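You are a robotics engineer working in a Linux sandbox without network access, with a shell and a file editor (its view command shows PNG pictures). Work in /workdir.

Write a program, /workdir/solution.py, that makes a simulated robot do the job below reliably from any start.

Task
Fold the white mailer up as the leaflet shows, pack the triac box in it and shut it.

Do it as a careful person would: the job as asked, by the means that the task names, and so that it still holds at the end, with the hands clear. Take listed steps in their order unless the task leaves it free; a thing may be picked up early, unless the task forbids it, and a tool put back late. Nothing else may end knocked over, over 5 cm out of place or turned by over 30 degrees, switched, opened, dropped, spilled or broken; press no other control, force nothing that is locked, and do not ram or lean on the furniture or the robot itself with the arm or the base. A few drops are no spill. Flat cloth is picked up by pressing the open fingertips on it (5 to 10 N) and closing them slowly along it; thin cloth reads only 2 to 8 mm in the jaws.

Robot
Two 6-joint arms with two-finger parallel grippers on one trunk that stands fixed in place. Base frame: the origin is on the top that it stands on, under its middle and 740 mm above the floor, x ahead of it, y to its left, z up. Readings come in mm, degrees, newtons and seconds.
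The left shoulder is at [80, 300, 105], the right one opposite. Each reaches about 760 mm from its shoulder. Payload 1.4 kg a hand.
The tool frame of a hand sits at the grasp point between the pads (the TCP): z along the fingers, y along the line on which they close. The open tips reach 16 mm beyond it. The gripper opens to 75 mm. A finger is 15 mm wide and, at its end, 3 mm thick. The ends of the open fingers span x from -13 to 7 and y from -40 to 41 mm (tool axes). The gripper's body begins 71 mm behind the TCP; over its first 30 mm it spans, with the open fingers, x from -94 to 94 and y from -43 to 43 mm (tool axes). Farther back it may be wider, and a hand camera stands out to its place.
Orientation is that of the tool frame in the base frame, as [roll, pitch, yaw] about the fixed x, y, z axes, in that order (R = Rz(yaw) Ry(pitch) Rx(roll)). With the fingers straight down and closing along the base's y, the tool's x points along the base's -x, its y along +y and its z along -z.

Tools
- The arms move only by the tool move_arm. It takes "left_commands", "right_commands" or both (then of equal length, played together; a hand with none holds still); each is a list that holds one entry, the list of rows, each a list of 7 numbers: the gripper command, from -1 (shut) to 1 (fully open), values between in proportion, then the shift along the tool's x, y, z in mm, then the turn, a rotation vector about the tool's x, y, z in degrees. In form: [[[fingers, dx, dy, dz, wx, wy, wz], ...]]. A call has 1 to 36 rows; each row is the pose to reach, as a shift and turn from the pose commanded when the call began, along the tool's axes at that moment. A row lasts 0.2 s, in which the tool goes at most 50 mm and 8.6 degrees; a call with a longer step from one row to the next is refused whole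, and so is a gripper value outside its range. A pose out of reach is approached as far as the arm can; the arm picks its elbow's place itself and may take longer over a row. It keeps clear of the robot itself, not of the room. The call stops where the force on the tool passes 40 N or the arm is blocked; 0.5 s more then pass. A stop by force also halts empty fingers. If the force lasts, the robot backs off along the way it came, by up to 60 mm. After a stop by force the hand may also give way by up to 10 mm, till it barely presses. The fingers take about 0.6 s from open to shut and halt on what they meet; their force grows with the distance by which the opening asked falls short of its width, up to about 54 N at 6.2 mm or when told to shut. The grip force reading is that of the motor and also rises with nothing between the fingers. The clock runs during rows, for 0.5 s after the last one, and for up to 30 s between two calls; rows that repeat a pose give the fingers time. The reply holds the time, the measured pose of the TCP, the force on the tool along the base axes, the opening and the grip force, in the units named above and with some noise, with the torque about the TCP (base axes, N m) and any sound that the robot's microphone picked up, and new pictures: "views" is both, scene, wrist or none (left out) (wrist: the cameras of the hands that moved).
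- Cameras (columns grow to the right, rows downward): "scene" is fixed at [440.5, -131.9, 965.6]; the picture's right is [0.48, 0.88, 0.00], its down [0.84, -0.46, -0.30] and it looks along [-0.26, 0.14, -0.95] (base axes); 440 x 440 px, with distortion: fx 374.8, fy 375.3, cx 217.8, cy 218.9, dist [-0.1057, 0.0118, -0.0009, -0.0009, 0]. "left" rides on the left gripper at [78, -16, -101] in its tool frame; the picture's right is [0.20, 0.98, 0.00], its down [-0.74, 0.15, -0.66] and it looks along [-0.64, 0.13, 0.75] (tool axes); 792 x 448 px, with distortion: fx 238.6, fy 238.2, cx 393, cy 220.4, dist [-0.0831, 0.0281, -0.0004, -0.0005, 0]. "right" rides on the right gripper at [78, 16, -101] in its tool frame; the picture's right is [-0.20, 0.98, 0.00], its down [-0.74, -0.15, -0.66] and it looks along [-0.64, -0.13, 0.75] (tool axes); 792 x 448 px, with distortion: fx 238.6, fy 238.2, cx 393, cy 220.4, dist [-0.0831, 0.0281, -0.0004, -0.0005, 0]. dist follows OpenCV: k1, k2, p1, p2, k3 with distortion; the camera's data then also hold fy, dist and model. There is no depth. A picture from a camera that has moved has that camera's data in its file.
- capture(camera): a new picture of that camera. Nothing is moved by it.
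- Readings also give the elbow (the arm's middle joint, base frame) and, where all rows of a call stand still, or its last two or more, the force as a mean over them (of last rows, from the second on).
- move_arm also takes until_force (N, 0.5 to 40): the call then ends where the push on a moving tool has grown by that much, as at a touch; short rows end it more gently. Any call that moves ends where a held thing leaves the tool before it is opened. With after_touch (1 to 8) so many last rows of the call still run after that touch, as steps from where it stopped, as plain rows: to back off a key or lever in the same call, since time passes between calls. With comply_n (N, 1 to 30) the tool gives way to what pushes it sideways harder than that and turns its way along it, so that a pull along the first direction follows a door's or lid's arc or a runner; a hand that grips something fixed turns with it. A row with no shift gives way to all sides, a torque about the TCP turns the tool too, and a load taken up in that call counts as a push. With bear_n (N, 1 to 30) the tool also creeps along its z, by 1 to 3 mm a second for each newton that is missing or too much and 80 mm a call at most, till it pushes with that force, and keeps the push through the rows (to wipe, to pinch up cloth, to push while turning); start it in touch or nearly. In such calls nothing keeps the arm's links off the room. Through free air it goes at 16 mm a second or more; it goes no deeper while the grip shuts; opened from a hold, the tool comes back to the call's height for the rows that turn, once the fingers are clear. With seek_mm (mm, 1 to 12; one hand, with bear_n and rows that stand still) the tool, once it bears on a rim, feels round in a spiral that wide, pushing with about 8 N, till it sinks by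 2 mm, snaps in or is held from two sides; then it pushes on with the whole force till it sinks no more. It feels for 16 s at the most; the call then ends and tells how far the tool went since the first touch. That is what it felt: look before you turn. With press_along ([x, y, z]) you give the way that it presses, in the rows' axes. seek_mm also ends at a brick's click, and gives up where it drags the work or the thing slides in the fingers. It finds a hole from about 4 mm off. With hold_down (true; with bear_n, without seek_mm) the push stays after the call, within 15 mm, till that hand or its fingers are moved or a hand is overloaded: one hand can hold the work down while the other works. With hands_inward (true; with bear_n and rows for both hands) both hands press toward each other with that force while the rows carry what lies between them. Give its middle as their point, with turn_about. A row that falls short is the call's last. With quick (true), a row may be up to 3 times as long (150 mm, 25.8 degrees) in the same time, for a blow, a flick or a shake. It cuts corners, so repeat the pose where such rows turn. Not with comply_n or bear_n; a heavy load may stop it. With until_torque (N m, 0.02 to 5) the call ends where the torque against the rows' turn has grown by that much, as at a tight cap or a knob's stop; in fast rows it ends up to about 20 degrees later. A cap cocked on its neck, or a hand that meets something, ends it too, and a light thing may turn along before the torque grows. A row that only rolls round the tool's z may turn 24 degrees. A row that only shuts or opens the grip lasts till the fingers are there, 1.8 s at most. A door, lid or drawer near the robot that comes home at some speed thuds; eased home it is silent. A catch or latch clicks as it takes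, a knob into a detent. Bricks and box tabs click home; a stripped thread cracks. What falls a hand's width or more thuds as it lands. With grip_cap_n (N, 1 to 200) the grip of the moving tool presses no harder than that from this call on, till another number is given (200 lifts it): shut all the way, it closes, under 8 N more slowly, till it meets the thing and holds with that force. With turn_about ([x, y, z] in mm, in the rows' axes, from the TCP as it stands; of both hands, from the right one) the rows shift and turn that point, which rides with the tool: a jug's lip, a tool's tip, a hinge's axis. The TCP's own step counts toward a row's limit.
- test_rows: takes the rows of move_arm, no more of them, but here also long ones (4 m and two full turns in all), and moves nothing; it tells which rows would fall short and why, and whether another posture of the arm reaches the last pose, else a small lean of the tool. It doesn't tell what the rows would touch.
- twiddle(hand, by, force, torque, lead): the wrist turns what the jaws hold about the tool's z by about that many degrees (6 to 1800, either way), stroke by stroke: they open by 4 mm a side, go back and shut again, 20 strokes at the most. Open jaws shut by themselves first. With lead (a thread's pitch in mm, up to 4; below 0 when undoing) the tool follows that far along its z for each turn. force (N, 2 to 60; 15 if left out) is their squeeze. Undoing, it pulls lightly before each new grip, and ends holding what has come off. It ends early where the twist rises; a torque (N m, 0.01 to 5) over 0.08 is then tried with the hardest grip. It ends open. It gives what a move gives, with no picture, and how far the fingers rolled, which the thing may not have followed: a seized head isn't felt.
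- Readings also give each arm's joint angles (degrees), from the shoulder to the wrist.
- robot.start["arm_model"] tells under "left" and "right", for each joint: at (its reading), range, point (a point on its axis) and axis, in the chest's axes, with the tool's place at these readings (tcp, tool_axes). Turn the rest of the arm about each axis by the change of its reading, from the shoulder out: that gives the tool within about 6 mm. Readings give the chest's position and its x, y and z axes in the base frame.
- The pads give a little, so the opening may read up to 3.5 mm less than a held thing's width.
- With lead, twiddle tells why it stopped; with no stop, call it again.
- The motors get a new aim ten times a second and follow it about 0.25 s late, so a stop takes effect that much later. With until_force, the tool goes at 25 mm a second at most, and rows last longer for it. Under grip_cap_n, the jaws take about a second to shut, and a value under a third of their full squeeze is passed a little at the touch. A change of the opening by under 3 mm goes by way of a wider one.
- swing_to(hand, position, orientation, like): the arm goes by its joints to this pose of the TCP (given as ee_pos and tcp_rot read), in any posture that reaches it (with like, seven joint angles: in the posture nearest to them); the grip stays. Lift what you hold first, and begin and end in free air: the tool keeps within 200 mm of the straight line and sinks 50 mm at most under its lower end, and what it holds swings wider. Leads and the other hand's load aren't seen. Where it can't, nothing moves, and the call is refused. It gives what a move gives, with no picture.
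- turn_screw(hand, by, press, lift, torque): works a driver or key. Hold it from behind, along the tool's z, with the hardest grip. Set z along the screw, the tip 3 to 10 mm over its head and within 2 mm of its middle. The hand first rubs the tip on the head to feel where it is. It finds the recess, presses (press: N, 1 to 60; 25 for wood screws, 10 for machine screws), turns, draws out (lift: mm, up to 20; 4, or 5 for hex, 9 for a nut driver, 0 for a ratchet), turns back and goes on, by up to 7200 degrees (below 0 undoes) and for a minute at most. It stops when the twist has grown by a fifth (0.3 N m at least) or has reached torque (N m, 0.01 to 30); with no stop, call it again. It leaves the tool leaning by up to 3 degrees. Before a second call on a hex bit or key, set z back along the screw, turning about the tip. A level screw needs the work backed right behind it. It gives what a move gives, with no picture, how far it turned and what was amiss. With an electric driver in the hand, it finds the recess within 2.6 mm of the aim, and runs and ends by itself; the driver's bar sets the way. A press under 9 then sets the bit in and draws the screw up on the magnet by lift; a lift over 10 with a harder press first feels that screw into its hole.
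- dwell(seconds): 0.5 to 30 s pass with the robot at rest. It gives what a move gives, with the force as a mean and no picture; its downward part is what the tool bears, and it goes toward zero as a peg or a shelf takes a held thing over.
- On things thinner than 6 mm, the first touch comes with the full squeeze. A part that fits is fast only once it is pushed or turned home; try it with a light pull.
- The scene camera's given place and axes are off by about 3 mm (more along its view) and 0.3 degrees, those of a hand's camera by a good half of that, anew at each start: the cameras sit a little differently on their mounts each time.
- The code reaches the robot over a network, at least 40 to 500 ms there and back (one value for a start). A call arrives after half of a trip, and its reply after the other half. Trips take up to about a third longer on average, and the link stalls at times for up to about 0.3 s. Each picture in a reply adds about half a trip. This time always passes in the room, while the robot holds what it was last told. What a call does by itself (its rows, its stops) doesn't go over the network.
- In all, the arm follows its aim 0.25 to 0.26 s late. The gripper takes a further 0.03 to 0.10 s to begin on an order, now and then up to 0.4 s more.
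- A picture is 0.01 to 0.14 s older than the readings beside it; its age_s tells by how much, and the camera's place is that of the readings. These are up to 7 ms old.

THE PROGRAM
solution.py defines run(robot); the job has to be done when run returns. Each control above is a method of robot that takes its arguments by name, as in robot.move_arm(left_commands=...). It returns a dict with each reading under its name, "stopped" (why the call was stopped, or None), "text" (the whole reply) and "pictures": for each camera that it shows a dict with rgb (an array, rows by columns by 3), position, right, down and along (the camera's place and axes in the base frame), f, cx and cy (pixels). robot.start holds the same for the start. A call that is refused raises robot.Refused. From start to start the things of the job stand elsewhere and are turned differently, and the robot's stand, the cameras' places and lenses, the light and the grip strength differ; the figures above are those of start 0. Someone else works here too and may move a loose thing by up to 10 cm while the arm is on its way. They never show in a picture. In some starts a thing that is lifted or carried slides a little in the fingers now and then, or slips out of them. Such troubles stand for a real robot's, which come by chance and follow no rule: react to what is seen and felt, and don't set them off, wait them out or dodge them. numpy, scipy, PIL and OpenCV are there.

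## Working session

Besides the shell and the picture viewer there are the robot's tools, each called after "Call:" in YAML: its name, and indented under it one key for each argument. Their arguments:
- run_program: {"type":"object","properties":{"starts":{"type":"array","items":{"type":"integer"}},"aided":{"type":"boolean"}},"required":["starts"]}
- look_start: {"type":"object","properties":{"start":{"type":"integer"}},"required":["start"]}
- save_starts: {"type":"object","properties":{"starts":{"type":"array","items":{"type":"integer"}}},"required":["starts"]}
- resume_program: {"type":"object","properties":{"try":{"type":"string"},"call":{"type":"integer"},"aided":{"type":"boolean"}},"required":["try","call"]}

Start 0 reads:
clock: 0.0
left_ee_pos: [399.5, 296.6, 114.4]
left_tcp_rot: [-179.8, -0.7, 180.0]
left_force: [0.6, -0.9, -0.1]
left_torque: [-0.01, -0.01, -0.02]
left_grip_width: 75.1
left_grasp_force: 0.0
left_joint angles: [0.4, 25.7, 0.0, 75.6, 79.5, 89.8, 0.4]
left_elbow: [194.8, 298.5, 343.7]
right_ee_pos: [397.2, -296.3, 126.1]
right_tcp_rot: [179.6, -2.0, 180.0]
right_force: [0.7, 0.0, 0.0]
right_torque: [0.04, 0.02, 0.03]
right_grip_width: 74.8
right_grasp_force: 0.2
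right_joint angles: [0.4, 26.7, 0.0, 71.7, 83.7, 89.6, 0.3]
right_elbow: [197.7, -299.2, 339.2]
chest position: [-0.0, -0.1, 105.0]
chest axes: [[1.0, 0.0, 0.0], [0.0, 1.0, 0.0], [0.0, 0.0, 1.0]]
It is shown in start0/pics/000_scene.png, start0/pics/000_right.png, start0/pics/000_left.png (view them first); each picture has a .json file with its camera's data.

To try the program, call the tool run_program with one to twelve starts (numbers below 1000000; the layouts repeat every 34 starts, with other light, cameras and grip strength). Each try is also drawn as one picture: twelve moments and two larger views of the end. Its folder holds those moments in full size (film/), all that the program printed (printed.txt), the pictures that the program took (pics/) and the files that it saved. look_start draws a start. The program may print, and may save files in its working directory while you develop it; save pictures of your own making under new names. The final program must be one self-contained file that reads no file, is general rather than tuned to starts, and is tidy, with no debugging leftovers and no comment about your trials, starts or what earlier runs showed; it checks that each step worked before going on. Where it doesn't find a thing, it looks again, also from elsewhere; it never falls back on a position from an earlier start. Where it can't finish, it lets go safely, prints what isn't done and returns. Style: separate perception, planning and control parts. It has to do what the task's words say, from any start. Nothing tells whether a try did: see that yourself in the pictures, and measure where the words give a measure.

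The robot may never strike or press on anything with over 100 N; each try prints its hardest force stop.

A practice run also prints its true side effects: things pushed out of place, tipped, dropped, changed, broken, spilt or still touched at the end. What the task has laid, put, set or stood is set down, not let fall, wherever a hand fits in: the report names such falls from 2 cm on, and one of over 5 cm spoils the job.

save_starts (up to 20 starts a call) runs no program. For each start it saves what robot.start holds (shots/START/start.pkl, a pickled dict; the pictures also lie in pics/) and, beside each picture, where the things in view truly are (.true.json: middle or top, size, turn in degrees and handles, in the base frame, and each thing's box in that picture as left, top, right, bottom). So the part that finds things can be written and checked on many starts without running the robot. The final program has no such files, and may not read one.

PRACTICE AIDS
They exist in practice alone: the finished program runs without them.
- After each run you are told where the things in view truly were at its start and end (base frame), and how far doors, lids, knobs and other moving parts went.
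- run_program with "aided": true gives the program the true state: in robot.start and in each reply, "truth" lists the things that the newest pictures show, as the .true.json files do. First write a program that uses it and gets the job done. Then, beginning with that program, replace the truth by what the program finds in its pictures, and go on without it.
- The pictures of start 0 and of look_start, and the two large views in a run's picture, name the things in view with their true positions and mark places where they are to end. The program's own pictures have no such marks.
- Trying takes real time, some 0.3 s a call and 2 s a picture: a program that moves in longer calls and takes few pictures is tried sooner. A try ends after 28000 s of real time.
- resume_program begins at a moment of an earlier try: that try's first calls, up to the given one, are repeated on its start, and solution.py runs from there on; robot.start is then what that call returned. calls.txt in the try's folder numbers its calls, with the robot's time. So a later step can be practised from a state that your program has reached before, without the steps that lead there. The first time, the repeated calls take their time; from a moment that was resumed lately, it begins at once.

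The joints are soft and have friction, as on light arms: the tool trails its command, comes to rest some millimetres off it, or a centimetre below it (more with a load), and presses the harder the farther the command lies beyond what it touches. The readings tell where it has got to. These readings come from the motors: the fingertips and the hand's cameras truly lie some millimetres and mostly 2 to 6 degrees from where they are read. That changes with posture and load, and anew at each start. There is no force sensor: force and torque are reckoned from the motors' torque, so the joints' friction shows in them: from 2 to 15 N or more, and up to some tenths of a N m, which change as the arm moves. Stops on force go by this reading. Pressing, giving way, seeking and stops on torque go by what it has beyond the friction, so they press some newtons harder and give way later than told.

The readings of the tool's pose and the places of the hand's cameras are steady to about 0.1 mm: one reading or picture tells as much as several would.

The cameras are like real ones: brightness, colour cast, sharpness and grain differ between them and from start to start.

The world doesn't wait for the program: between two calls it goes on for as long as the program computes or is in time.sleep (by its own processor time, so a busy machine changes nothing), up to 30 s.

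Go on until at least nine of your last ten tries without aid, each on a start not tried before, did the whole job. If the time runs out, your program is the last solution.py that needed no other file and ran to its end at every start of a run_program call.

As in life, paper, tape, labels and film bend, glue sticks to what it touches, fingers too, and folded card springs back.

```bash
cd /workdir; ls -laR . | head -50; cat start0/pics/*.json; nproc; free -g
```

```text
.:
total 16
drwxr-xr-x  4 agent agent 4096 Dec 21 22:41 .
drwxr-xr-x 22 root  root  4096 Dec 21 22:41 ..
drwxr-xr-x  2 agent agent 4096 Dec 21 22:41 pics
drwxr-xr-x  3 agent agent 4096 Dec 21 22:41 start0

./pics:
total 8
drwxr-xr-x 2 agent agent 4096 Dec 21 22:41 .
drwxr-xr-x 4 agent agent 4096 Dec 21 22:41 ..

./start0:
total 12
drwxr-xr-x 3 agent agent 4096 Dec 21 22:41 .
drwxr-xr-x 4 agent agent 4096 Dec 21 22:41 ..
drwxr-xr-x 2 agent agent 4096 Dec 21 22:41 pics

./start0/pics:
total 976
drwxr-xr-x 2 agent agent   4096 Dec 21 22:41 .
drwxr-xr-x 3 agent agent   4096 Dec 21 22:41 ..
-rw-r--r-- 1 agent agent    275 Jan  1  1970 000_left.json
-rw-r--r-- 1 agent agent 348541 Jan  1  1970 000_left.png
-rw-r--r-- 1 agent agent    278 Jan  1  1970 000_right.json
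-rw-r--r-- 1 agent agent 349963 Jan  1  1970 000_right.png
-rw-r--r-- 1 agent agent    275 Jan  1  1970 000_scene.json
-rw-r--r-- 1 agent agent 273917 Jan  1  1970 000_scene.png
{"position": [322.9, 281.0, 216.5], "right": [-0.2038, 0.979, -0.0013], "down": [0.7453, 0.1559, 0.6481], "along": [0.6347, 0.1312, -0.7615], "f": 238.6, "cx": 393.0, "cy": 220.4, "fy": 238.2, "dist": [-0.0831, 0.0281, -0.0004, -0.0005, 0], "model": "radial", "age_s": 0.106}{"position": [323.0, -280.7, 230.2], "right": [0.2022, 0.9794, -0.0004], "down": [0.7605, -0.1567, 0.6301], "along": [0.6171, -0.1277, -0.7765], "f": 238.6, "cx": 393.0, "cy": 220.4, "fy": 238.2, "dist": [-0.0831, 0.0281, -0.0004, -0.0005, 0], "model": "radial", "age_s": 0.101}{"position": [440.5, -131.9, 965.6], "right": [0.4837, 0.8752, 0.0], "down": [0.8352, -0.4616, -0.2989], "along": [-0.2616, 0.1446, -0.9543], "f": 374.8, "cx": 217.8, "cy": 218.9, "fy": 375.3, "dist": [-0.1057, 0.0118, -0.0009, -0.0009, 0], "model": "radial", "age_s": 0.109}2
               total        used        free      shared  buff/cache   available
Mem:               3           0           3           0           0           3
Swap:              0           0           0
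```

View /workdir/start0/pics/000_scene.png

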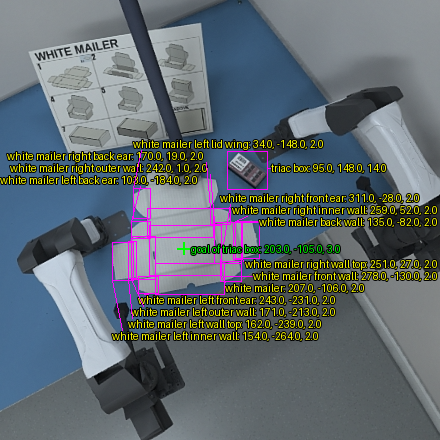

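View /workdir/start0/pics/000_right.png

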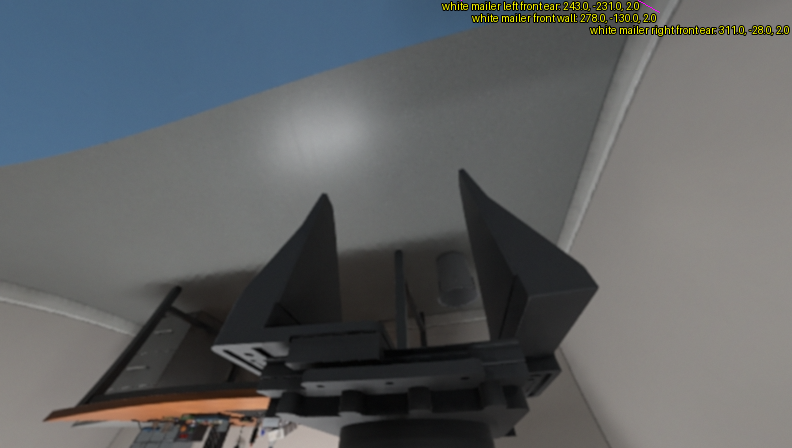

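View /workdir/start0/pics/000_left.png

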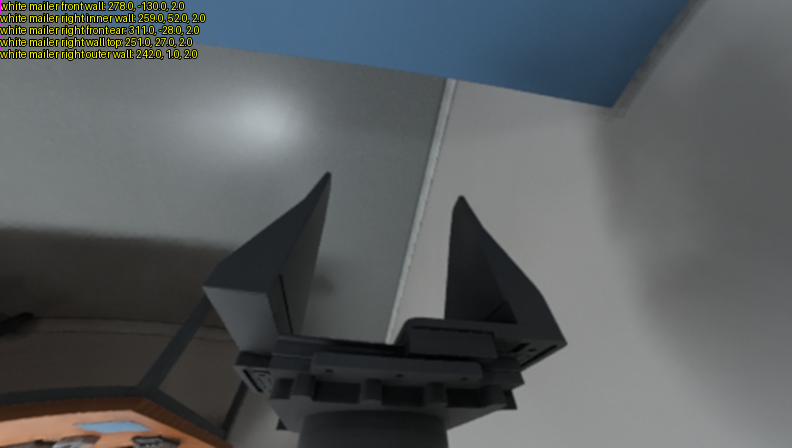

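Call:
save_starts:
  starts: [0,1,2,3,4,5,6,7,8,9,10,11,12,13,14,15,16,17,18,19]

```text
shots/0: start.pkl, pics/000_scene.true.json, pics/000_right.true.json, pics/000_left.true.json
shots/1: start.pkl, pics/000_scene.true.json, pics/000_right.true.json, pics/000_left.true.json
shots/2: start.pkl, pics/000_scene.true.json, pics/000_right.true.json, pics/000_left.true.json
shots/3: start.pkl, pics/000_scene.true.json, pics/000_right.true.json, pics/000_left.true.json
shots/4: start.pkl, pics/000_scene.true.json, pics/000_right.true.json, pics/000_left.true.json
shots/5: start.pkl, pics/000_scene.true.json, pics/000_right.true.json, pics/000_left.true.json
shots/6: start.pkl, pics/000_scene.true.json, pics/000_right.true.json, pics/000_left.true.json
shots/7: start.pkl, pics/000_scene.true.json, pics/000_right.true.json, pics/000_left.true.json
shots/8: start.pkl, pics/000_scene.true.json, pics/000_right.true.json, pics/000_left.true.json
shots/9: start.pkl, pics/000_scene.true.json, pics/000_right.true.json, pics/000_left.true.json
shots/10: start.pkl, pics/000_scene.true.json, pics/000_right.true.json, pics/000_left.true.json
shots/11: start.pkl, pics/000_scene.true.json, pics/000_right.true.json, pics/000_left.true.json
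shots/12: start.pkl, pics/000_scene.true.json, pics/000_right.true.json, pics/000_left.true.json
shots/13: start.pkl, pics/000_scene.true.json, pics/000_right.true.json, pics/000_left.true.json
shots/14: start.pkl, pics/000_scene.true.json, pics/000_right.true.json, pics/000_left.true.json
shots/15: start.pkl, pics/000_scene.true.json, pics/000_right.true.json, pics/000_left.true.json
shots/16: start.pkl, pics/000_scene.true.json, pics/000_right.true.json, pics/000_left.true.json
shots/17: start.pkl, pics/000_scene.true.json, pics/000_right.true.json, pics/000_left.true.json
shots/18: start.pkl, pics/000_scene.true.json, pics/000_right.true.json, pics/000_left.true.json
shots/19: start.pkl, pics/000_scene.true.json, pics/000_right.true.json, pics/000_left.true.json
```

```bash
cd /workdir; ls -R shots/0; cat shots/0/pics/000_scene.true.json; python3 -c "
import pickle
s=pickle.load(open('shots/0/start.pkl','rb'))
for k,v in s.items():
    if k=='pictures':
        for c,p in v.items(): print(c,{a:(b.shape if hasattr(b,'shape') and b.ndim>1 else b) for a,b in p.items()})
    else: print(k,':',v)
"; python3 --version; pip list 2>/dev/null
```

```text
shots/0:
pics
start.pkl

shots/0/pics:
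000_left.json
000_left.png
000_left.true.json
000_right.json
000_right.png
000_right.true.json
000_scene.json
000_scene.png
000_scene.true.json
{"time_s": 0.0, "things": [{"name": "white mailer", "centre": [207.0, -106.0, 2.0], "size": [176.0, 103.0, 3.0], "yaw": 72.0, "tilt": 0, "foot_top_z": [0.0, 3.0], "box": [149, 225, 221, 275]}, {"name": "triac box", "centre": [95.0, 148.0, 14.0], "size": [100.0, 52.0, 28.0], "yaw": -159.0, "tilt": 0, "foot_top_z": [0.0, 28.0], "box": [227, 151, 267, 189]}, {"name": "white mailer inside", "top": [203.0, -105.0, 3.0], "size": [132.0, 76.0], "yaw": 72.0}, {"name": "white mailer left front ear", "centre": [243.0, -231.0, 2.0], "handles": [[234.0, -246.0, 2.0]], "moves": "turns", "axis": [-0.95, 0.32, 0.0], "pivot": [252.0, -211.0, 2.0], "now": -0.0, "shut_open": [90.0, 0.0], "box": [138, 276, 158, 293]}, {"name": "white mailer front wall", "centre": [278.0, -130.0, 2.0], "moves": "turns", "axis": [-0.32, -0.95, 0.0], "pivot": [256.0, -122.0, 2.0], "now": 0.0, "shut_open": [90.0, 0.0], "box": [155, 263, 224, 294]}, {"name": "white mailer left outer wall", "centre": [171.0, -213.0, 2.0], "moves": "turns", "axis": [-0.95, 0.32, 0.0], "pivot": [179.0, -190.0, 2.0], "now": -0.0, "shut_open": [90.0, 0.0], "box": [131, 236, 155, 279]}, {"name": "white mailer left wall top", "centre": [162.0, -239.0, 2.0], "moves": "turns", "axis": [-0.95, 0.32, 0.0], "pivot": [164.0, -235.0, 2.0], "now": -0.0, "shut_open": [90.0, 0.0], "box": [128, 241, 136, 278]}, {"name": "white mailer left inner wall", "centre": [154.0, -264.0, 2.0], "handles": [[149.0, -279.0, 2.0]], "moves": "turns", "axis": [-0.95, 0.32, 0.0], "pivot": [161.0, -242.0, 2.0], "now": 0.0, "shut_open": [90.0, 0.0], "box": [112, 242, 133, 280]}, {"name": "white mailer right inner wall", "centre":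 [259.0, 52.0, 2.0], "handles": [[264.0, 67.0, 2.0]], "moves": "turns", "axis": [0.95, -0.32, 0.0], "pivot": [252.0, 30.0, 2.0], "now": 0.0, "shut_open": [90.0, 0.0], "box": [235, 221, 259, 258]}, {"name": "white mailer right front ear", "centre": [311.0, -28.0, 2.0], "handles": [[313.0, -10.0, 2.0]], "moves": "turns", "axis": [0.95, -0.32, 0.0], "pivot": [306.0, -50.0, 2.0], "now": -0.0, "shut_open": [90.0, 0.0], "box": [220, 261, 241, 281]}, {"name": "white mailer right wall top", "centre": [251.0, 27.0, 2.0], "moves": "turns", "axis": [0.95, -0.32, 0.0], "pivot": [250.0, 23.0, 2.0], "now": 0.0, "shut_open": [90.0, 0.0], "box": [233, 222, 242, 259]}, {"name": "white mailer left back ear", "centre": [103.0, -184.0, 2.0], "handles": [[101.0, -202.0, 2.0]], "moves": "turns", "axis": [-0.95, 0.32, 0.0], "pivot": [108.0, -162.0, 2.0], "now": 0.0, "shut_open": [90.0, 0.0], "box": [131, 221, 150, 238]}, {"name": "white mailer right outer wall", "centre": [242.0, 1.0, 2.0], "moves": "turns", "axis": [0.95, -0.32, 0.0], "pivot": [235.0, -22.0, 2.0], "now": -0.0, "shut_open": [90.0, 0.0], "box": [214, 222, 241, 263]}, {"name": "white mailer back wall", "centre": [135.0, -82.0, 2.0], "moves": "turns", "axis": [0.32, 0.95, 0.0], "pivot": [158.0, -90.0, 2.0], "now": -0.0, "shut_open": [90.0, 0.0], "box": [147, 208, 213, 237]}, {"name": "white mailer right back ear", "centre": [170.0, 19.0, 2.0], "handles": [[180.0, 34.0, 2.0]], "moves": "turns", "axis": [0.95, -0.32, 0.0], "pivot": [161.0, -1.0, 2.0], "now": 0.0, "shut_open": [90.0, 0.0], "box": [210, 208, 230, 224]}, {"name": "white mailer left lid wing", "centre": [34.0, -148.0, 2.0], "handles": [[19.0, -157.0, 2.0]], "moves": "turns", "axis": [-0.95, 0.32, 0.0], "pivot": [42.0, -132.0, 2.0], "now": 0.0, "shut_open": [90.0, 0.0],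 "box": [133, 188, 150, 218]}]}stopped : None
text : clock: 0.0
left_ee_pos: [399.5, 296.6, 114.4]
left_tcp_rot: [-179.8, -0.7, 180.0]
left_force: [0.6, -0.9, -0.1]
left_torque: [-0.01, -0.01, -0.02]
left_grip_width: 75.1
left_grasp_force: 0.0
left_joint angles: [0.4, 25.7, 0.0, 75.6, 79.5, 89.8, 0.4]
left_elbow: [194.8, 298.5, 343.7]
right_ee_pos: [397.2, -296.3, 126.1]
right_tcp_rot: [179.6, -2.0, 180.0]
right_force: [0.7, 0.0, 0.0]
right_torque: [0.04, 0.02, 0.03]
right_grip_width: 74.8
right_grasp_force: 0.2
right_joint angles: [0.4, 26.7, 0.0, 71.7, 83.7, 89.6, 0.3]
right_elbow: [197.7, -299.2, 339.2]
chest position: [-0.0, -0.1, 105.0]
chest axes: [[1.0, 0.0, 0.0], [0.0, 1.0, 0.0], [0.0, 0.0, 1.0]]
clock : 0.0
left_ee_pos : [399.5, 296.6, 114.4]
left_tcp_rot : [-179.8, -0.7, 180.0]
left_force : [0.6, -0.9, -0.1]
left_torque : [-0.01, -0.01, -0.02]
left_grip_width : 75.1
left_grasp_force : 0.0
left_joint angles : [0.4, 25.7, 0.0, 75.6, 79.5, 89.8, 0.4]
left_elbow : [194.8, 298.5, 343.7]
right_ee_pos : [397.2, -296.3, 126.1]
right_tcp_rot : [179.6, -2.0, 180.0]
right_force : [0.7, 0.0, 0.0]
right_torque : [0.04, 0.02, 0.03]
right_grip_width : 74.8
right_grasp_force : 0.2
right_joint angles : [0.4, 26.7, 0.0, 71.7, 83.7, 89.6, 0.3]
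right_elbow : [197.7, -299.2, 339.2]
chest position : [-0.0, -0.1, 105.0]
chest axes : [[1.0, 0.0, 0.0], [0.0, 1.0, 0.0], [0.0, 0.0, 1.0]]
scene {'position': array([ 440.5, -131.9,  965.6]), 'right': array([0.4837, 0.8752, 0.    ]), 'down': array([ 0.8352, -0.4616, -0.2989]), 'along': array([-0.2616,  0.1446, -0.9543]), 'f': 374.8, 'cx': 217.8, 'cy': 218.9, 'fy': 375.3, 'dist': array([-0.1057,  0.0118, -0.0009, -0.0009,  0.    ]), 'model': 'radial', 'age_s': 0.109, 'rgb': (440, 440, 3)}
right {'position': array([ 323. , -280.7,  230.2]), 'right': array([ 2.022e-01,  9.794e-01, -4.000e-04]), 'down': array([ 0.7605, -0.1567,  0.6301]), 'along': array([ 0.6171, -0.1277, -0.7765]), 'f': 238.6, 'cx': 393.0, 'cy': 220.4, 'fy': 238.2, 'dist': array([-0.0831,  0.0281, -0.0004, -0.0005,  0.    ]), 'model': 'radial', 'age_s': 0.101, 'rgb': (448, 792, 3)}
left {'position': array([322.9, 281. , 216.5]), 'right': array([-0.2038,  0.979 , -0.0013]), 'down': array([0.7453, 0.1559, 0.6481]), 'along': array([ 0.6347,  0.1312, -0.7615]), 'f': 238.6, 'cx': 393.0, 'cy': 220.4, 'fy': 238.2, 'dist': array([-0.0831,  0.0281, -0.0004, -0.0005,  0.    ]), 'model': 'radial', 'age_s': 0.106, 'rgb': (448, 792, 3)}
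arm_model : {'left': {'at': [0.41, 25.65, 0.0, 75.57, 79.46, 89.83, 0.44], 'range': [[-148.0, 173.0], [-88.0, 118.0], [0.0, 0.0], [2.0, 175.0], [-88.0, 88.0], [2.0, 178.0], [-118.0, 118.0]], 'point': [[60.0, 300.0, -40.9], [80.0, 299.8, 0.0], [80.0, 299.8, 0.0], [194.3, 299.0, 238.0], [446.3, 297.2, 249.2], [484.9, 296.9, 174.7], [445.0, 297.1, 139.9]], 'axis': [[0.0, 0.0, -1.0], [0.0072, 1.0, 0.0], [0.0, 0.0, 0.0], [0.0072, 1.0, 0.0], [0.0072, 1.0, 0.0], [0.9999, -0.0072, -0.0119], [0.012, 0.0028, 0.9999]], 'slides': [False, False, False, False, False, False, False], 'tcp': [399.4, 296.7, 9.4], 'tool_axes': [[-0.9999, -0.0005, 0.012], [-0.0005, 1.0, -0.0028], [-0.012, -0.0028, -0.9999]]}, 'right': {'at': [0.38, 26.66, 0.0, 71.67, 83.69, 89.56, 0.35], 'range': [[-148.0, 173.0], [-88.0, 118.0], [0.0, 0.0], [2.0, 175.0], [-88.0, 88.0], [2.0, 178.0], [-118.0, 118.0]], 'point': [[60.0, -300.0, -40.9], [80.0, -299.8, 0.0], [80.0, -299.8, 0.0], [198.4, -299.1, 236.0], [449.5, -297.4, 259.9], [486.4, -297.2, 184.6], [445.7, -297.2, 150.7]], 'axis': [[0.0, 0.0, 1.0], [-0.0066, 1.0, 0.0], [0.0, 0.0, 0.0], [-0.0066, 1.0, 0.0], [-0.0066, 1.0, 0.0], [-0.9994, -0.0066, 0.035], [-0.0351, 0.0075, -0.9994]], 'slides': [False, False, False, False, False, False, False], 'tcp': [397.1, -296.2, 21.3], 'tool_axes': [[-0.9994, -0.0006, 0.0351], [-0.0003, 1.0, 0.0075], [-0.0351, 0.0075, -0.9994]]}}
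Python 3.13.15
```

```bash
cd /workdir; mkdir -p v; python3 -c "
import pickle,json,numpy as np,cv2
ims=[]
for i in range(20):
    s=pickle.load(open(f'shots/{i}/start.pkl','rb'))
    p=s['pictures']['scene'] if 'pictures' in s else s['scene']
    im=p['rgb'][:,:,::-1].copy()
    cv2.putText(im,str(i),(5,20),0,0.7,(0,255,255),2)
    ims.append(im)
    t=json.load(open(f'shots/{i}/pics/000_scene.true.json'))['things']
    print(i,p['position'],[(x['name'],x.get('centre',x.get('top')),x['size'],x['yaw']) for x in t if 'size' in x])
for k in range(2):
    cv2.imwrite(f'v/m{k}.png',np.vstack([np.hstack(ims[k*12+r*4:k*12+r*4+4]) for r in range(3 if k==0 else 2)]))
im=cv2.resize(ims[0],None,fx=3,fy=3,interpolation=cv2.INTER_CUBIC)
cv2.imwrite('v/s0.png',im)
"; python3 -c "import numba" ; python3 -c "import mujoco"; python3 -c "import matplotlib"; which gcc g++
```

```text
0 [ 440.5 -131.9  965.6] [('white mailer', [207.0, -106.0, 2.0], [176.0, 103.0, 3.0], 72.0), ('triac box', [95.0, 148.0, 14.0], [100.0, 52.0, 28.0], -159.0), ('white mailer inside', [203.0, -105.0, 3.0], [132.0, 76.0], 72.0)]
1 [ 397.4 -368.7  934.5] [('white mailer', [215.0, 161.0, 2.0], [176.0, 103.0, 3.0], 55.0), ('triac box', [156.0, 513.0, 14.0], [100.0, 52.0, 28.0], -122.0), ('white mailer inside', [212.0, 164.0, 3.0], [132.0, 76.0], 55.0)]
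2 [ 374.4  174.4 1087.2] [('white mailer', [152.0, 56.0, 2.0], [176.0, 103.0, 3.0], 67.0), ('triac box', [199.0, 411.0, 14.0], [100.0, 52.0, 28.0], 50.0), ('white mailer inside', [148.0, 58.0, 3.0], [132.0, 76.0], 67.0)]
3 [ 764.3 -924.6 1418. ] [('white mailer', [229.0, -225.0, 2.0], [176.0, 103.0, 3.0], 88.0), ('triac box', [169.0, 102.0, 14.0], [100.0, 52.0, 28.0], -85.0), ('white mailer inside', [225.0, -225.0, 3.0], [132.0, 76.0], 88.0)]
4 [ 546.3 -834.3  983.8] [('white mailer', [194.0, -152.0, 2.0], [176.0, 103.0, 3.0], 98.0), ('triac box', [185.0, 144.0, 14.0], [100.0, 52.0, 28.0], 69.0), ('white mailer inside', [190.0, -153.0, 3.0], [132.0, 76.0], 98.0)]
5 [  749.7 -1018.6  1240.5] [('white mailer', [218.0, -74.0, 2.0], [176.0, 103.0, 3.0], 109.0), ('triac box', [217.0, 225.0, 14.0], [100.0, 52.0, 28.0], 59.0), ('white mailer inside', [215.0, -75.0, 3.0], [132.0, 76.0], 109.0)]
6 [ 690.9 -566.8 1144.9] [('white mailer', [160.0, 140.0, 2.0], [176.0, 103.0, 3.0], 98.0), ('triac box', [127.0, 575.0, 14.0], [100.0, 52.0, 28.0], -125.0), ('white mailer inside', [156.0, 140.0, 3.0], [132.0, 76.0], 98.0), ('scrap tray', [55.0, -495.0, 13.0], [100.0, 85.0, 25.0], 88.0)]
7 [  593.  -1003.9  1391.6] [('white mailer', [177.0, -171.0, 2.0], [176.0, 103.0, 3.0], 86.0), ('triac box', [195.0, 229.0, 14.0], [100.0, 52.0, 28.0], 8.0), ('white mailer inside', [173.0, -171.0, 3.0], [132.0, 76.0], 86.0)]
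8 [ 356.9 -630.3  680.3] [('white mailer', [178.0, 26.0, 2.0], [176.0, 103.0, 3.0], 120.0), ('triac box', [205.0, 367.0, 14.0], [100.0, 52.0, 28.0], -175.0), ('white mailer inside', [174.0, 24.0, 3.0], [132.0, 76.0], 120.0)]
9 [ 659.8 -360.1  801.3] [('white mailer', [154.0, 21.0, 2.0], [176.0, 103.0, 3.0], 85.0), ('triac box', [44.0, 480.0, 14.0], [100.0, 52.0, 28.0], -67.0), ('white mailer inside', [150.0, 21.0, 3.0], [132.0, 76.0], 85.0)]
10 [  963.3 -1563.   1320.9] [('white mailer', [151.0, 47.0, 2.0], [176.0, 103.0, 3.0], 124.0), ('triac box', [151.0, 426.0, 14.0], [100.0, 52.0, 28.0], -93.0), ('white mailer inside', [148.0, 45.0, 3.0], [132.0, 76.0], 124.0)]
11 [ 453.8  236.2 1033.7] [('white mailer', [182.0, 118.0, 2.0], [176.0, 103.0, 3.0], 106.0), ('triac box', [71.0, 448.0, 14.0], [100.0, 52.0, 28.0], 177.0), ('white mailer inside', [178.0, 117.0, 3.0], [132.0, 76.0], 106.0)]
12 [ 556.7 -664.1 1142.3] [('white mailer', [182.0, -173.0, 2.0], [176.0, 103.0, 3.0], 98.0), ('triac box', [217.0, 145.0, 14.0], [100.0, 52.0, 28.0], 67.0), ('white mailer inside', [178.0, -173.0, 3.0], [132.0, 76.0], 98.0)]
13 [363.3 146.5 984.9] [('white mailer', [211.0, -150.0, 2.0], [176.0, 103.0, 3.0], 70.0), ('triac box', [227.0, 112.0, 14.0], [100.0, 52.0, 28.0], 137.0), ('white mailer inside', [207.0, -148.0, 3.0], [132.0, 76.0], 70.0)]
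14 [  692.9 -1194.1  1151.2] [('white mailer', [168.0, -106.0, 2.0], [176.0, 103.0, 3.0], 96.0), ('triac box', [261.0, 170.0, 14.0], [100.0, 52.0, 28.0], 82.0), ('white mailer inside', [164.0, -107.0, 3.0], [132.0, 76.0], 96.0)]
15 [490.5 354.5 867.4] [('white mailer', [137.0, -108.0, 2.0], [176.0, 103.0, 3.0], 95.0), ('triac box', [47.0, 114.0, 14.0], [100.0, 52.0, 28.0], 25.0), ('white mailer inside', [133.0, -108.0, 3.0], [132.0, 76.0], 95.0)]
16 [ 575.9 -370.   842.8] [('white mailer', [189.0, 11.0, 2.0], [176.0, 103.0, 3.0], 95.0), ('triac box', [200.0, 419.0, 14.0], [100.0, 52.0, 28.0], 99.0), ('white mailer inside', [185.0, 11.0, 3.0], [132.0, 76.0], 95.0)]
17 [  737.2 -1336.2   988.5] [('white mailer', [148.0, -144.0, 2.0], [176.0, 103.0, 3.0], 89.0), ('triac box', [250.0, 208.0, 14.0], [100.0, 52.0, 28.0], 39.0), ('white mailer inside', [144.0, -144.0, 3.0], [132.0, 76.0], 89.0)]
18 [  398.4 -1087.6  1441.7] [('white mailer', [206.0, -170.0, 2.0], [176.0, 103.0, 3.0], 90.0), ('triac box', [184.0, 138.0, 14.0], [100.0, 52.0, 28.0], 169.0), ('white mailer inside', [202.0, -170.0, 3.0], [132.0, 76.0], 90.0)]
19 [  782.  -1034.8  1227.4] [('white mailer', [241.0, -129.0, 2.0], [176.0, 103.0, 3.0], 87.0), ('triac box', [219.0, 129.0, 14.0], [100.0, 52.0, 28.0], 5.0), ('white mailer inside', [237.0, -129.0, 3.0], [132.0, 76.0], 87.0)]Traceback (most recent call last):
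  File "<string>", line 1, in <module>
    import numba
ModuleNotFoundError: No module named 'numba'
Traceback (most recent call last):
  File "<string>", line 1, in <module>
    import matplotlib
ModuleNotFoundError: No module named 'matplotlib'
which: no gcc in (/usr/local/sbin:/usr/local/bin:/usr/sbin:/usr/bin:/sbin:/bin)
which: no g++ in (/usr/local/sbin:/usr/local/bin:/usr/sbin:/usr/bin:/sbin:/bin)
```

View /workdir/v/m0.png

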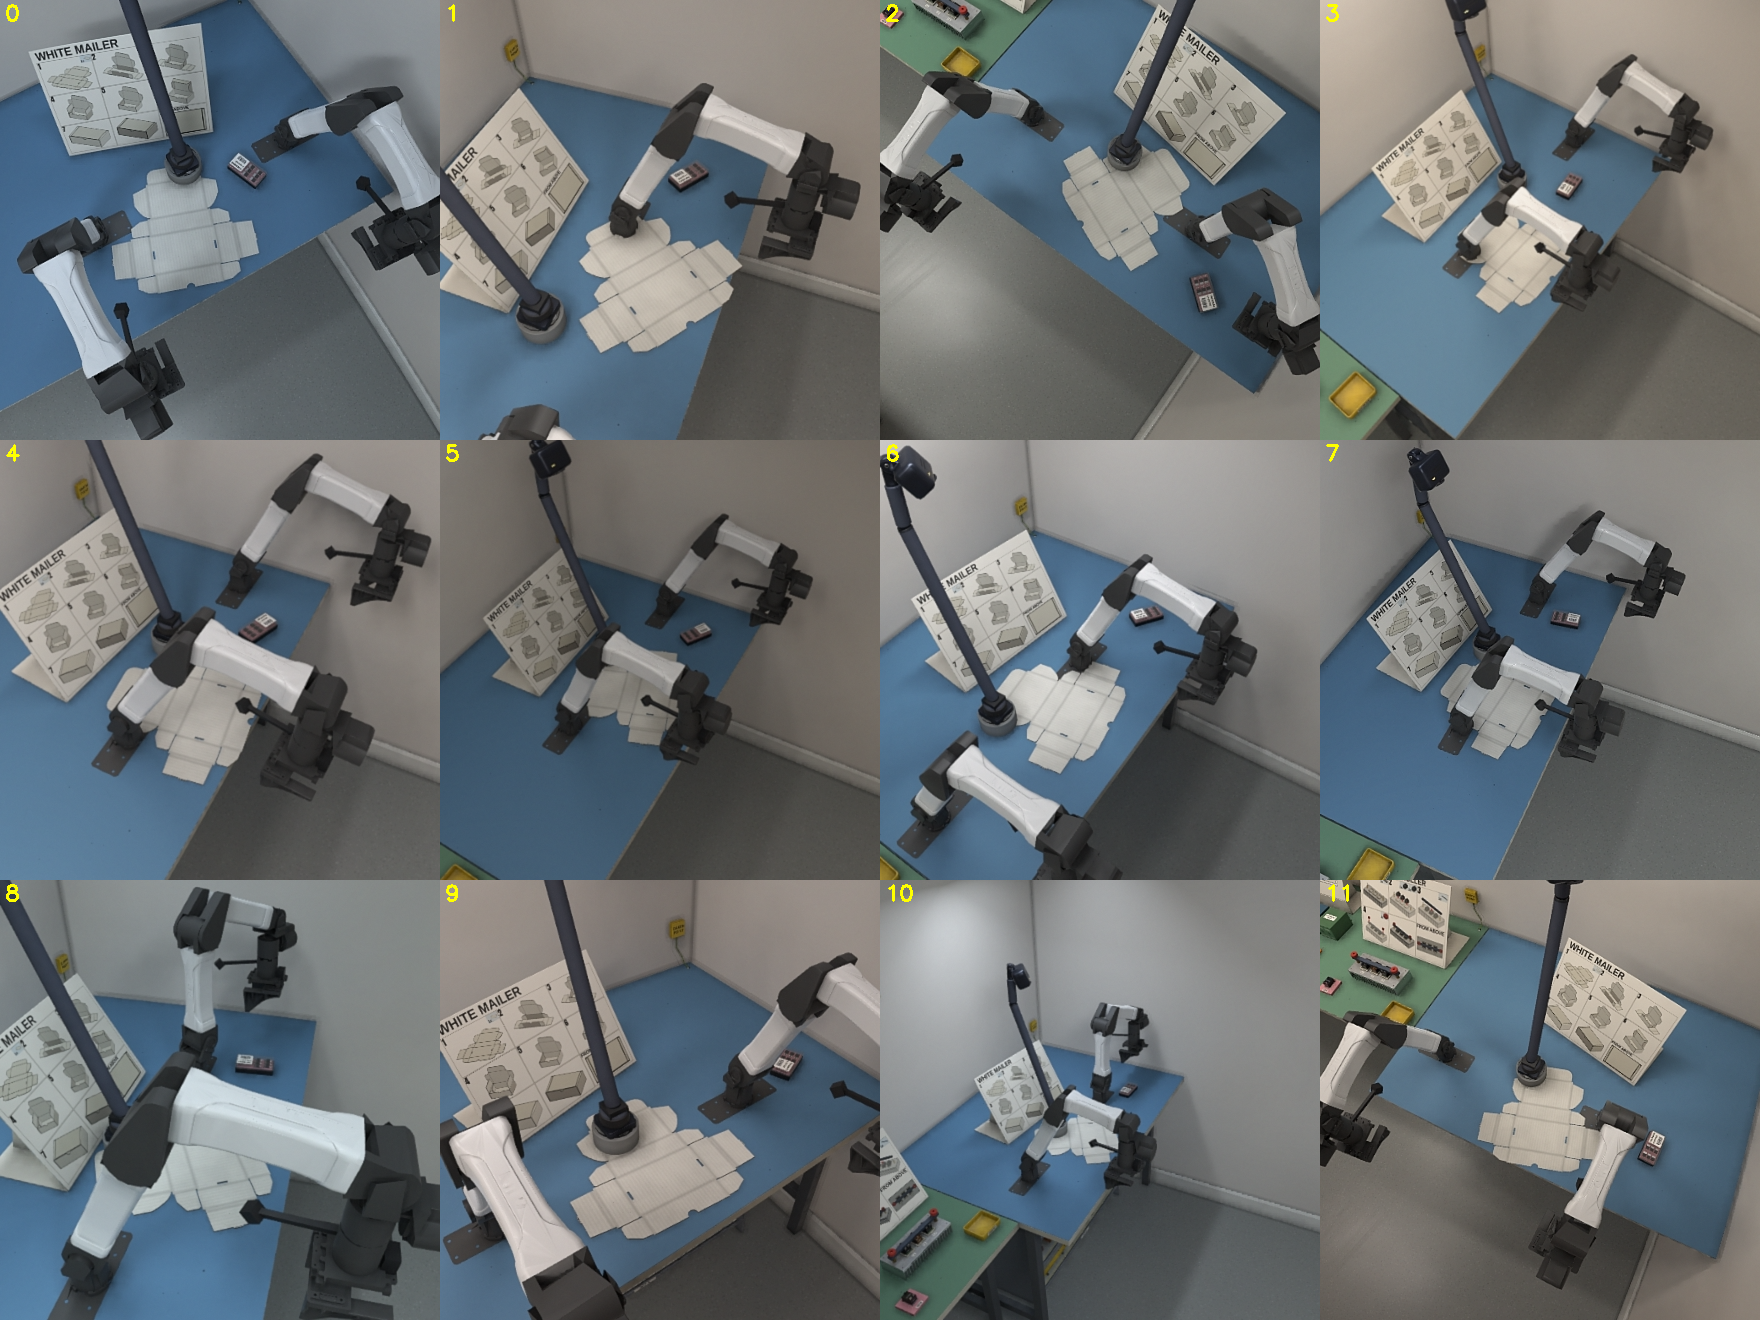

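View /workdir/v/s0.png

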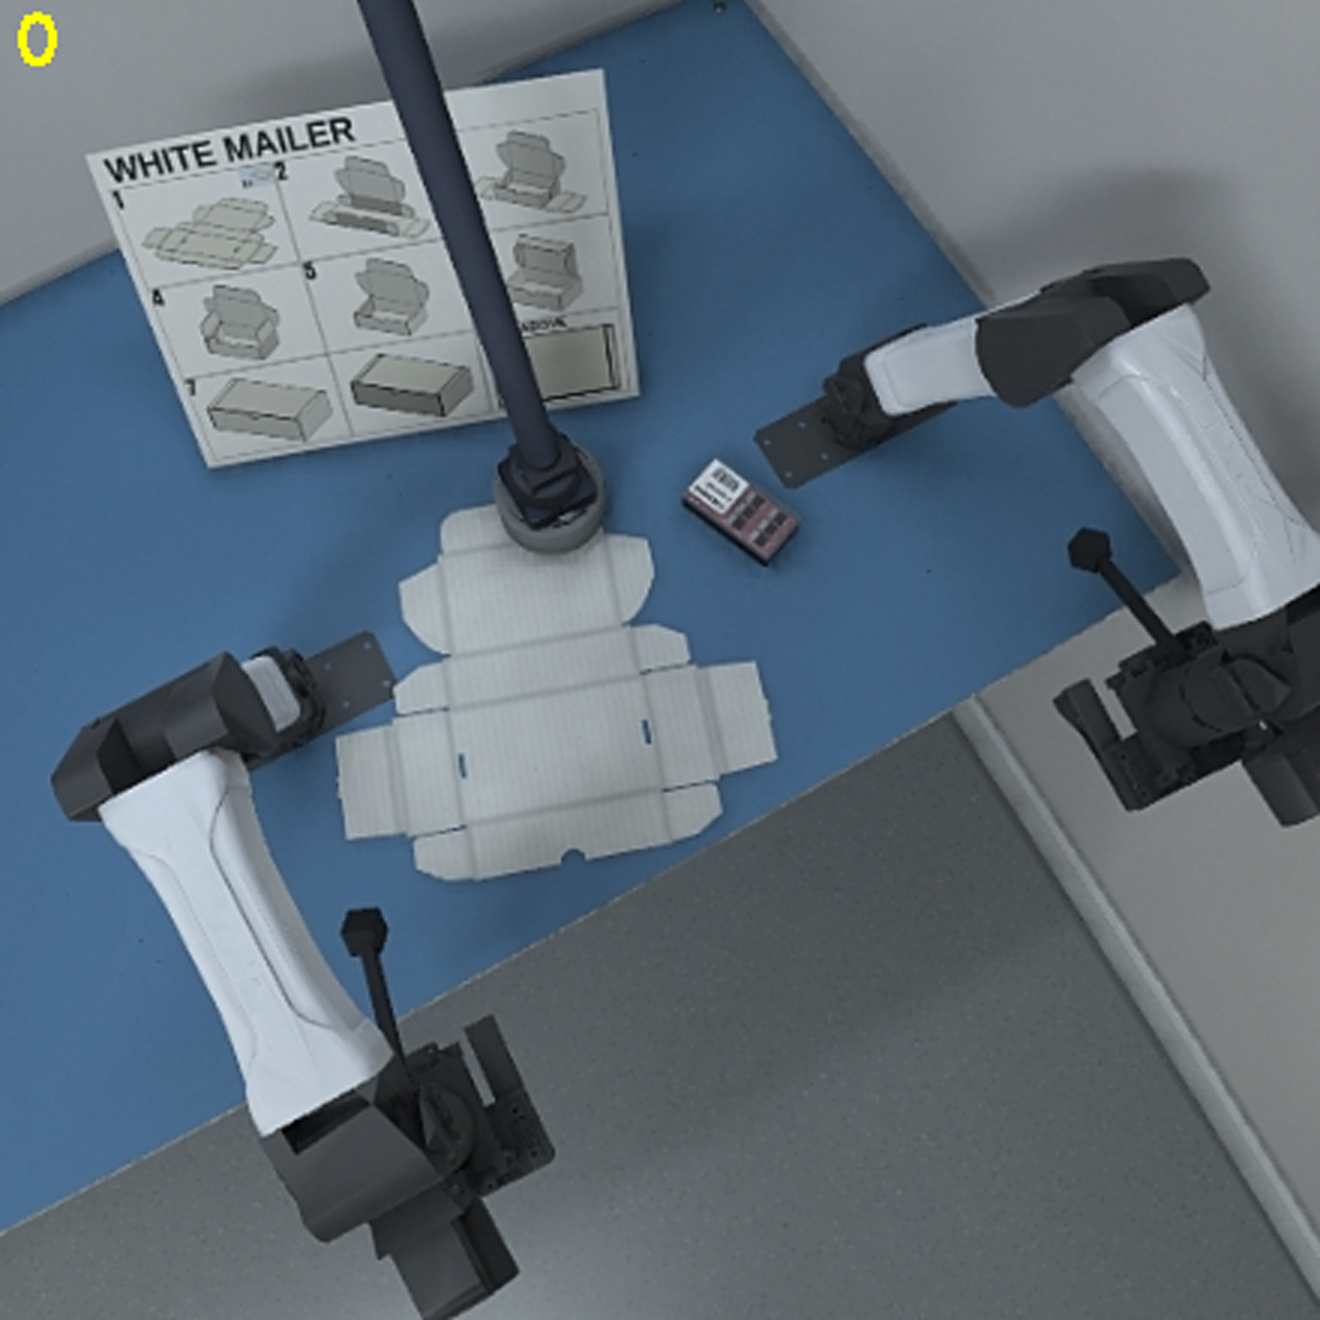

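Call:
save_starts:
  starts: [20,21,22,23,24,25,26,27,28,29,30,31,32,33,34,35,36,37,38,39]

```text
shots/20: start.pkl, pics/000_scene.true.json, pics/000_right.true.json, pics/000_left.true.json
shots/21: start.pkl, pics/000_scene.true.json, pics/000_right.true.json, pics/000_left.true.json
shots/22: start.pkl, pics/000_scene.true.json, pics/000_right.true.json, pics/000_left.true.json
shots/23: start.pkl, pics/000_scene.true.json, pics/000_right.true.json, pics/000_left.true.json
shots/24: start.pkl, pics/000_scene.true.json, pics/000_right.true.json, pics/000_left.true.json
shots/25: start.pkl, pics/000_scene.true.json, pics/000_right.true.json, pics/000_left.true.json
shots/26: start.pkl, pics/000_scene.true.json, pics/000_right.true.json, pics/000_left.true.json
shots/27: start.pkl, pics/000_scene.true.json, pics/000_right.true.json, pics/000_left.true.json
shots/28: start.pkl, pics/000_scene.true.json, pics/000_right.true.json, pics/000_left.true.json
shots/29: start.pkl, pics/000_scene.true.json, pics/000_right.true.json, pics/000_left.true.json
shots/30: start.pkl, pics/000_scene.true.json, pics/000_right.true.json, pics/000_left.true.json
shots/31: start.pkl, pics/000_scene.true.json, pics/000_right.true.json, pics/000_left.true.json
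shots/32: start.pkl, pics/000_scene.true.json, pics/000_right.true.json, pics/000_left.true.json
shots/33: start.pkl, pics/000_scene.true.json, pics/000_right.true.json, pics/000_left.true.json
shots/34: start.pkl, pics/000_scene.true.json, pics/000_right.true.json, pics/000_left.true.json
shots/35: start.pkl, pics/000_scene.true.json, pics/000_right.true.json, pics/000_left.true.json
shots/36: start.pkl, pics/000_scene.true.json, pics/000_right.true.json, pics/000_left.true.json
shots/37: start.pkl, pics/000_scene.true.json, pics/000_right.true.json, pics/000_left.true.json
shots/38: start.pkl, pics/000_scene.true.json, pics/000_right.true.json, pics/000_left.true.json
shots/39: start.pkl, pics/000_scene.true.json, pics/000_right.true.json, pics/000_left.true.json
```

```bash
cd /workdir; python3 -c "
import pickle,json,numpy as np,cv2
ims=[]
for i in range(12,40):
    s=pickle.load(open(f'shots/{i}/start.pkl','rb'))
    p=s['pictures']['scene'] if 'pictures' in s else s['scene']
    im=p['rgb'][:,:,::-1].copy()
    cv2.putText(im,str(i),(5,20),0,0.7,(0,255,255),2)
    ims.append(im)
    t=json.load(open(f'shots/{i}/pics/000_scene.true.json'))['things']
    if i>19: print(i,p['position'],p['f'],[(x['name'],x.get('centre',x.get('top')),x['yaw']) for x in t if 'size' in x and 'inside' not in x['name']], s['left_ee_pos'],s['right_ee_pos'])
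for k in range(2):
    cv2.imwrite(f'v/m{k}.png',np.vstack([np.hstack(ims[k*12+r*4:k*12+r*4+4]) for r in range(3)]))
import collections
names=collections.Counter()
for i in range(40):
    t=json.load(open(f'shots/{i}/pics/000_scene.true.json'))['things']
    for x in t: names[x['name']]+=1
print(names)
"
```

```text
20 [ 970.7 -916.9 1247.5] 531.1 [('white mailer', [163.0, -56.0, 2.0], 61.0), ('triac box', [251.0, 311.0, 14.0], -96.0)] [397.9, 296.9, 110.3] [399.4, -296.8, 116.8]
21 [ 641.7 -856.9  860.1] 504.7 [('white mailer', [150.0, -69.0, 2.0], 121.0), ('triac box', [184.0, 211.0, 14.0], 126.0)] [397.1, 295.9, 111.8] [398.7, -296.4, 118.3]
22 [ 517.1 -780.7 1103.8] 473.0 [('white mailer', [212.0, -150.0, 2.0], 83.0), ('triac box', [294.0, 259.0, 14.0], 34.0)] [397.2, 296.0, 114.0] [397.2, -296.0, 121.1]
23 [  466.1 -1040.    825.7] 531.1 [('white mailer', [207.0, -138.0, 2.0], 116.0), ('triac box', [145.0, 111.0, 14.0], -137.0)] [393.0, 296.3, 120.1] [394.1, -299.8, 124.1]
24 [ 476.4 -547.2  746.5] 502.7 [('white mailer', [208.0, 210.0, 2.0], 75.0), ('triac box', [127.0, 531.0, 14.0], -2.0)] [398.9, 296.1, 111.8] [398.3, -296.1, 118.8]
25 [ 940.7 -943.  1187. ] 531.1 [('white mailer', [212.0, -89.0, 2.0], 93.0), ('triac box', [67.0, 138.0, 14.0], -176.0)] [398.0, 296.5, 112.2] [398.6, -296.3, 119.0]
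26 [ 352.5 -584.2  799.5] 367.8 [('white mailer', [197.0, -137.0, 2.0], 107.0), ('triac box', [71.0, 124.0, 14.0], 27.0)] [399.7, 296.0, 107.0] [396.8, -296.2, 120.2]
27 [  560.7 -1041.4   814.2] 514.5 [('white mailer', [253.0, -52.0, 2.0], 101.0), ('triac box', [200.0, 189.0, 14.0], -160.0)] [399.2, 296.7, 111.4] [399.1, -296.2, 118.0]
28 [ 336.3 -641.9 1224.8] 531.1 [('white mailer', [115.0, 99.0, 2.0], 91.0), ('triac box', [161.0, 436.0, 14.0], -159.0)] [68.6, 571.6, 109.7] [398.7, -296.2, 119.3]
29 [ 442.8 -404.4  875.6] 494.1 [('white mailer', [150.0, 73.0, 2.0], 81.0), ('triac box', [200.0, 400.0, 14.0], 149.0)] [398.1, 296.2, 111.8] [398.8, -296.7, 118.0]
30 [  194.4 -1100.5   781. ] 531.1 [('white mailer', [205.0, -178.0, 2.0], 101.0), ('triac box', [189.0, 181.0, 14.0], 1.0)] [399.2, 296.1, 111.4] [398.7, -296.8, 118.8]
31 [-15.6 -68.7 962.1] 427.6 [('white mailer', [150.0, 70.0, 2.0], -64.0), ('triac box', [190.0, -247.0, 14.0], 129.0), ('leaflet', [546.0, -41.0, 133.0], -104.0)] [397.8, 296.2, 120.0] [397.6, -296.5, 120.4]
32 [ 272.7 -749.1  586.6] 426.2 [('white mailer', [225.0, -141.0, 2.0], 108.0), ('triac box', [188.0, 196.0, 14.0], 81.0)] [397.4, 296.4, 111.9] [398.8, -296.4, 118.9]
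33 [ 551.3 -401.2  857.4] 448.0 [('white mailer', [252.0, -7.0, 2.0], 89.0), ('triac box', [228.0, 252.0, 14.0], -118.0)] [398.2, 296.6, 111.4] [398.4, -296.4, 118.0]
34 [557.8 365.3 822.8] 443.8 [('white mailer', [207.0, -106.0, 2.0], 72.0), ('triac box', [95.0, 148.0, 14.0], -159.0)] [399.2, 296.8, 114.4] [396.9, -296.3, 126.4]
35 [ 523.  -448.6  824.5] 497.8 [('white mailer', [215.0, 161.0, 2.0], 55.0), ('triac box', [156.0, 513.0, 14.0], -122.0)] [397.6, 296.4, 112.5] [398.7, -296.5, 119.2]
36 [ 204.1 -479.3  894.2] 377.6 [('white mailer', [152.0, 56.0, 2.0], 67.0), ('triac box', [199.0, 411.0, 14.0], 50.0)] [159.2, 541.2, 112.4] [398.7, -296.7, 118.8]
37 [ 397.  -782.5  610.4] 414.2 [('white mailer', [229.0, -225.0, 2.0], 88.0), ('triac box', [169.0, 102.0, 14.0], -85.0)] [396.7, 296.3, 112.4] [398.9, -296.3, 119.0]
38 [ 678.6 -954.  1380.1] 531.1 [('white mailer', [194.0, -152.0, 2.0], 98.0), ('triac box', [185.0, 144.0, 14.0], 69.0)] [396.6, 296.6, 106.8] [398.5, -295.9, 116.4]
39 [ 446.8 -853.1  944.4] 531.1 [('white mailer', [218.0, -74.0, 2.0], 109.0), ('triac box', [217.0, 225.0, 14.0], 59.0)] [398.9, 296.2, 113.4] [396.2, -296.9, 122.0]
Counter({'white mailer': 40, 'triac box': 40, 'white mailer left outer wall': 40, 'white mailer left wall top': 40, 'white mailer left front ear': 39, 'white mailer inside': 38, 'white mailer front wall': 38, 'white mailer left inner wall': 37, 'white mailer left back ear': 36, 'white mailer back wall': 36, 'white mailer right inner wall': 34, 'white mailer right front ear': 34, 'white mailer right outer wall': 34, 'white mailer right wall top': 31, 'white mailer left lid wing': 27, 'white mailer right back ear': 24, 'white mailer lid': 21, 'white mailer right lid wing': 16, 'white mailer tuck flap': 4, 'scrap tray': 1, 'leaflet':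 1})
```

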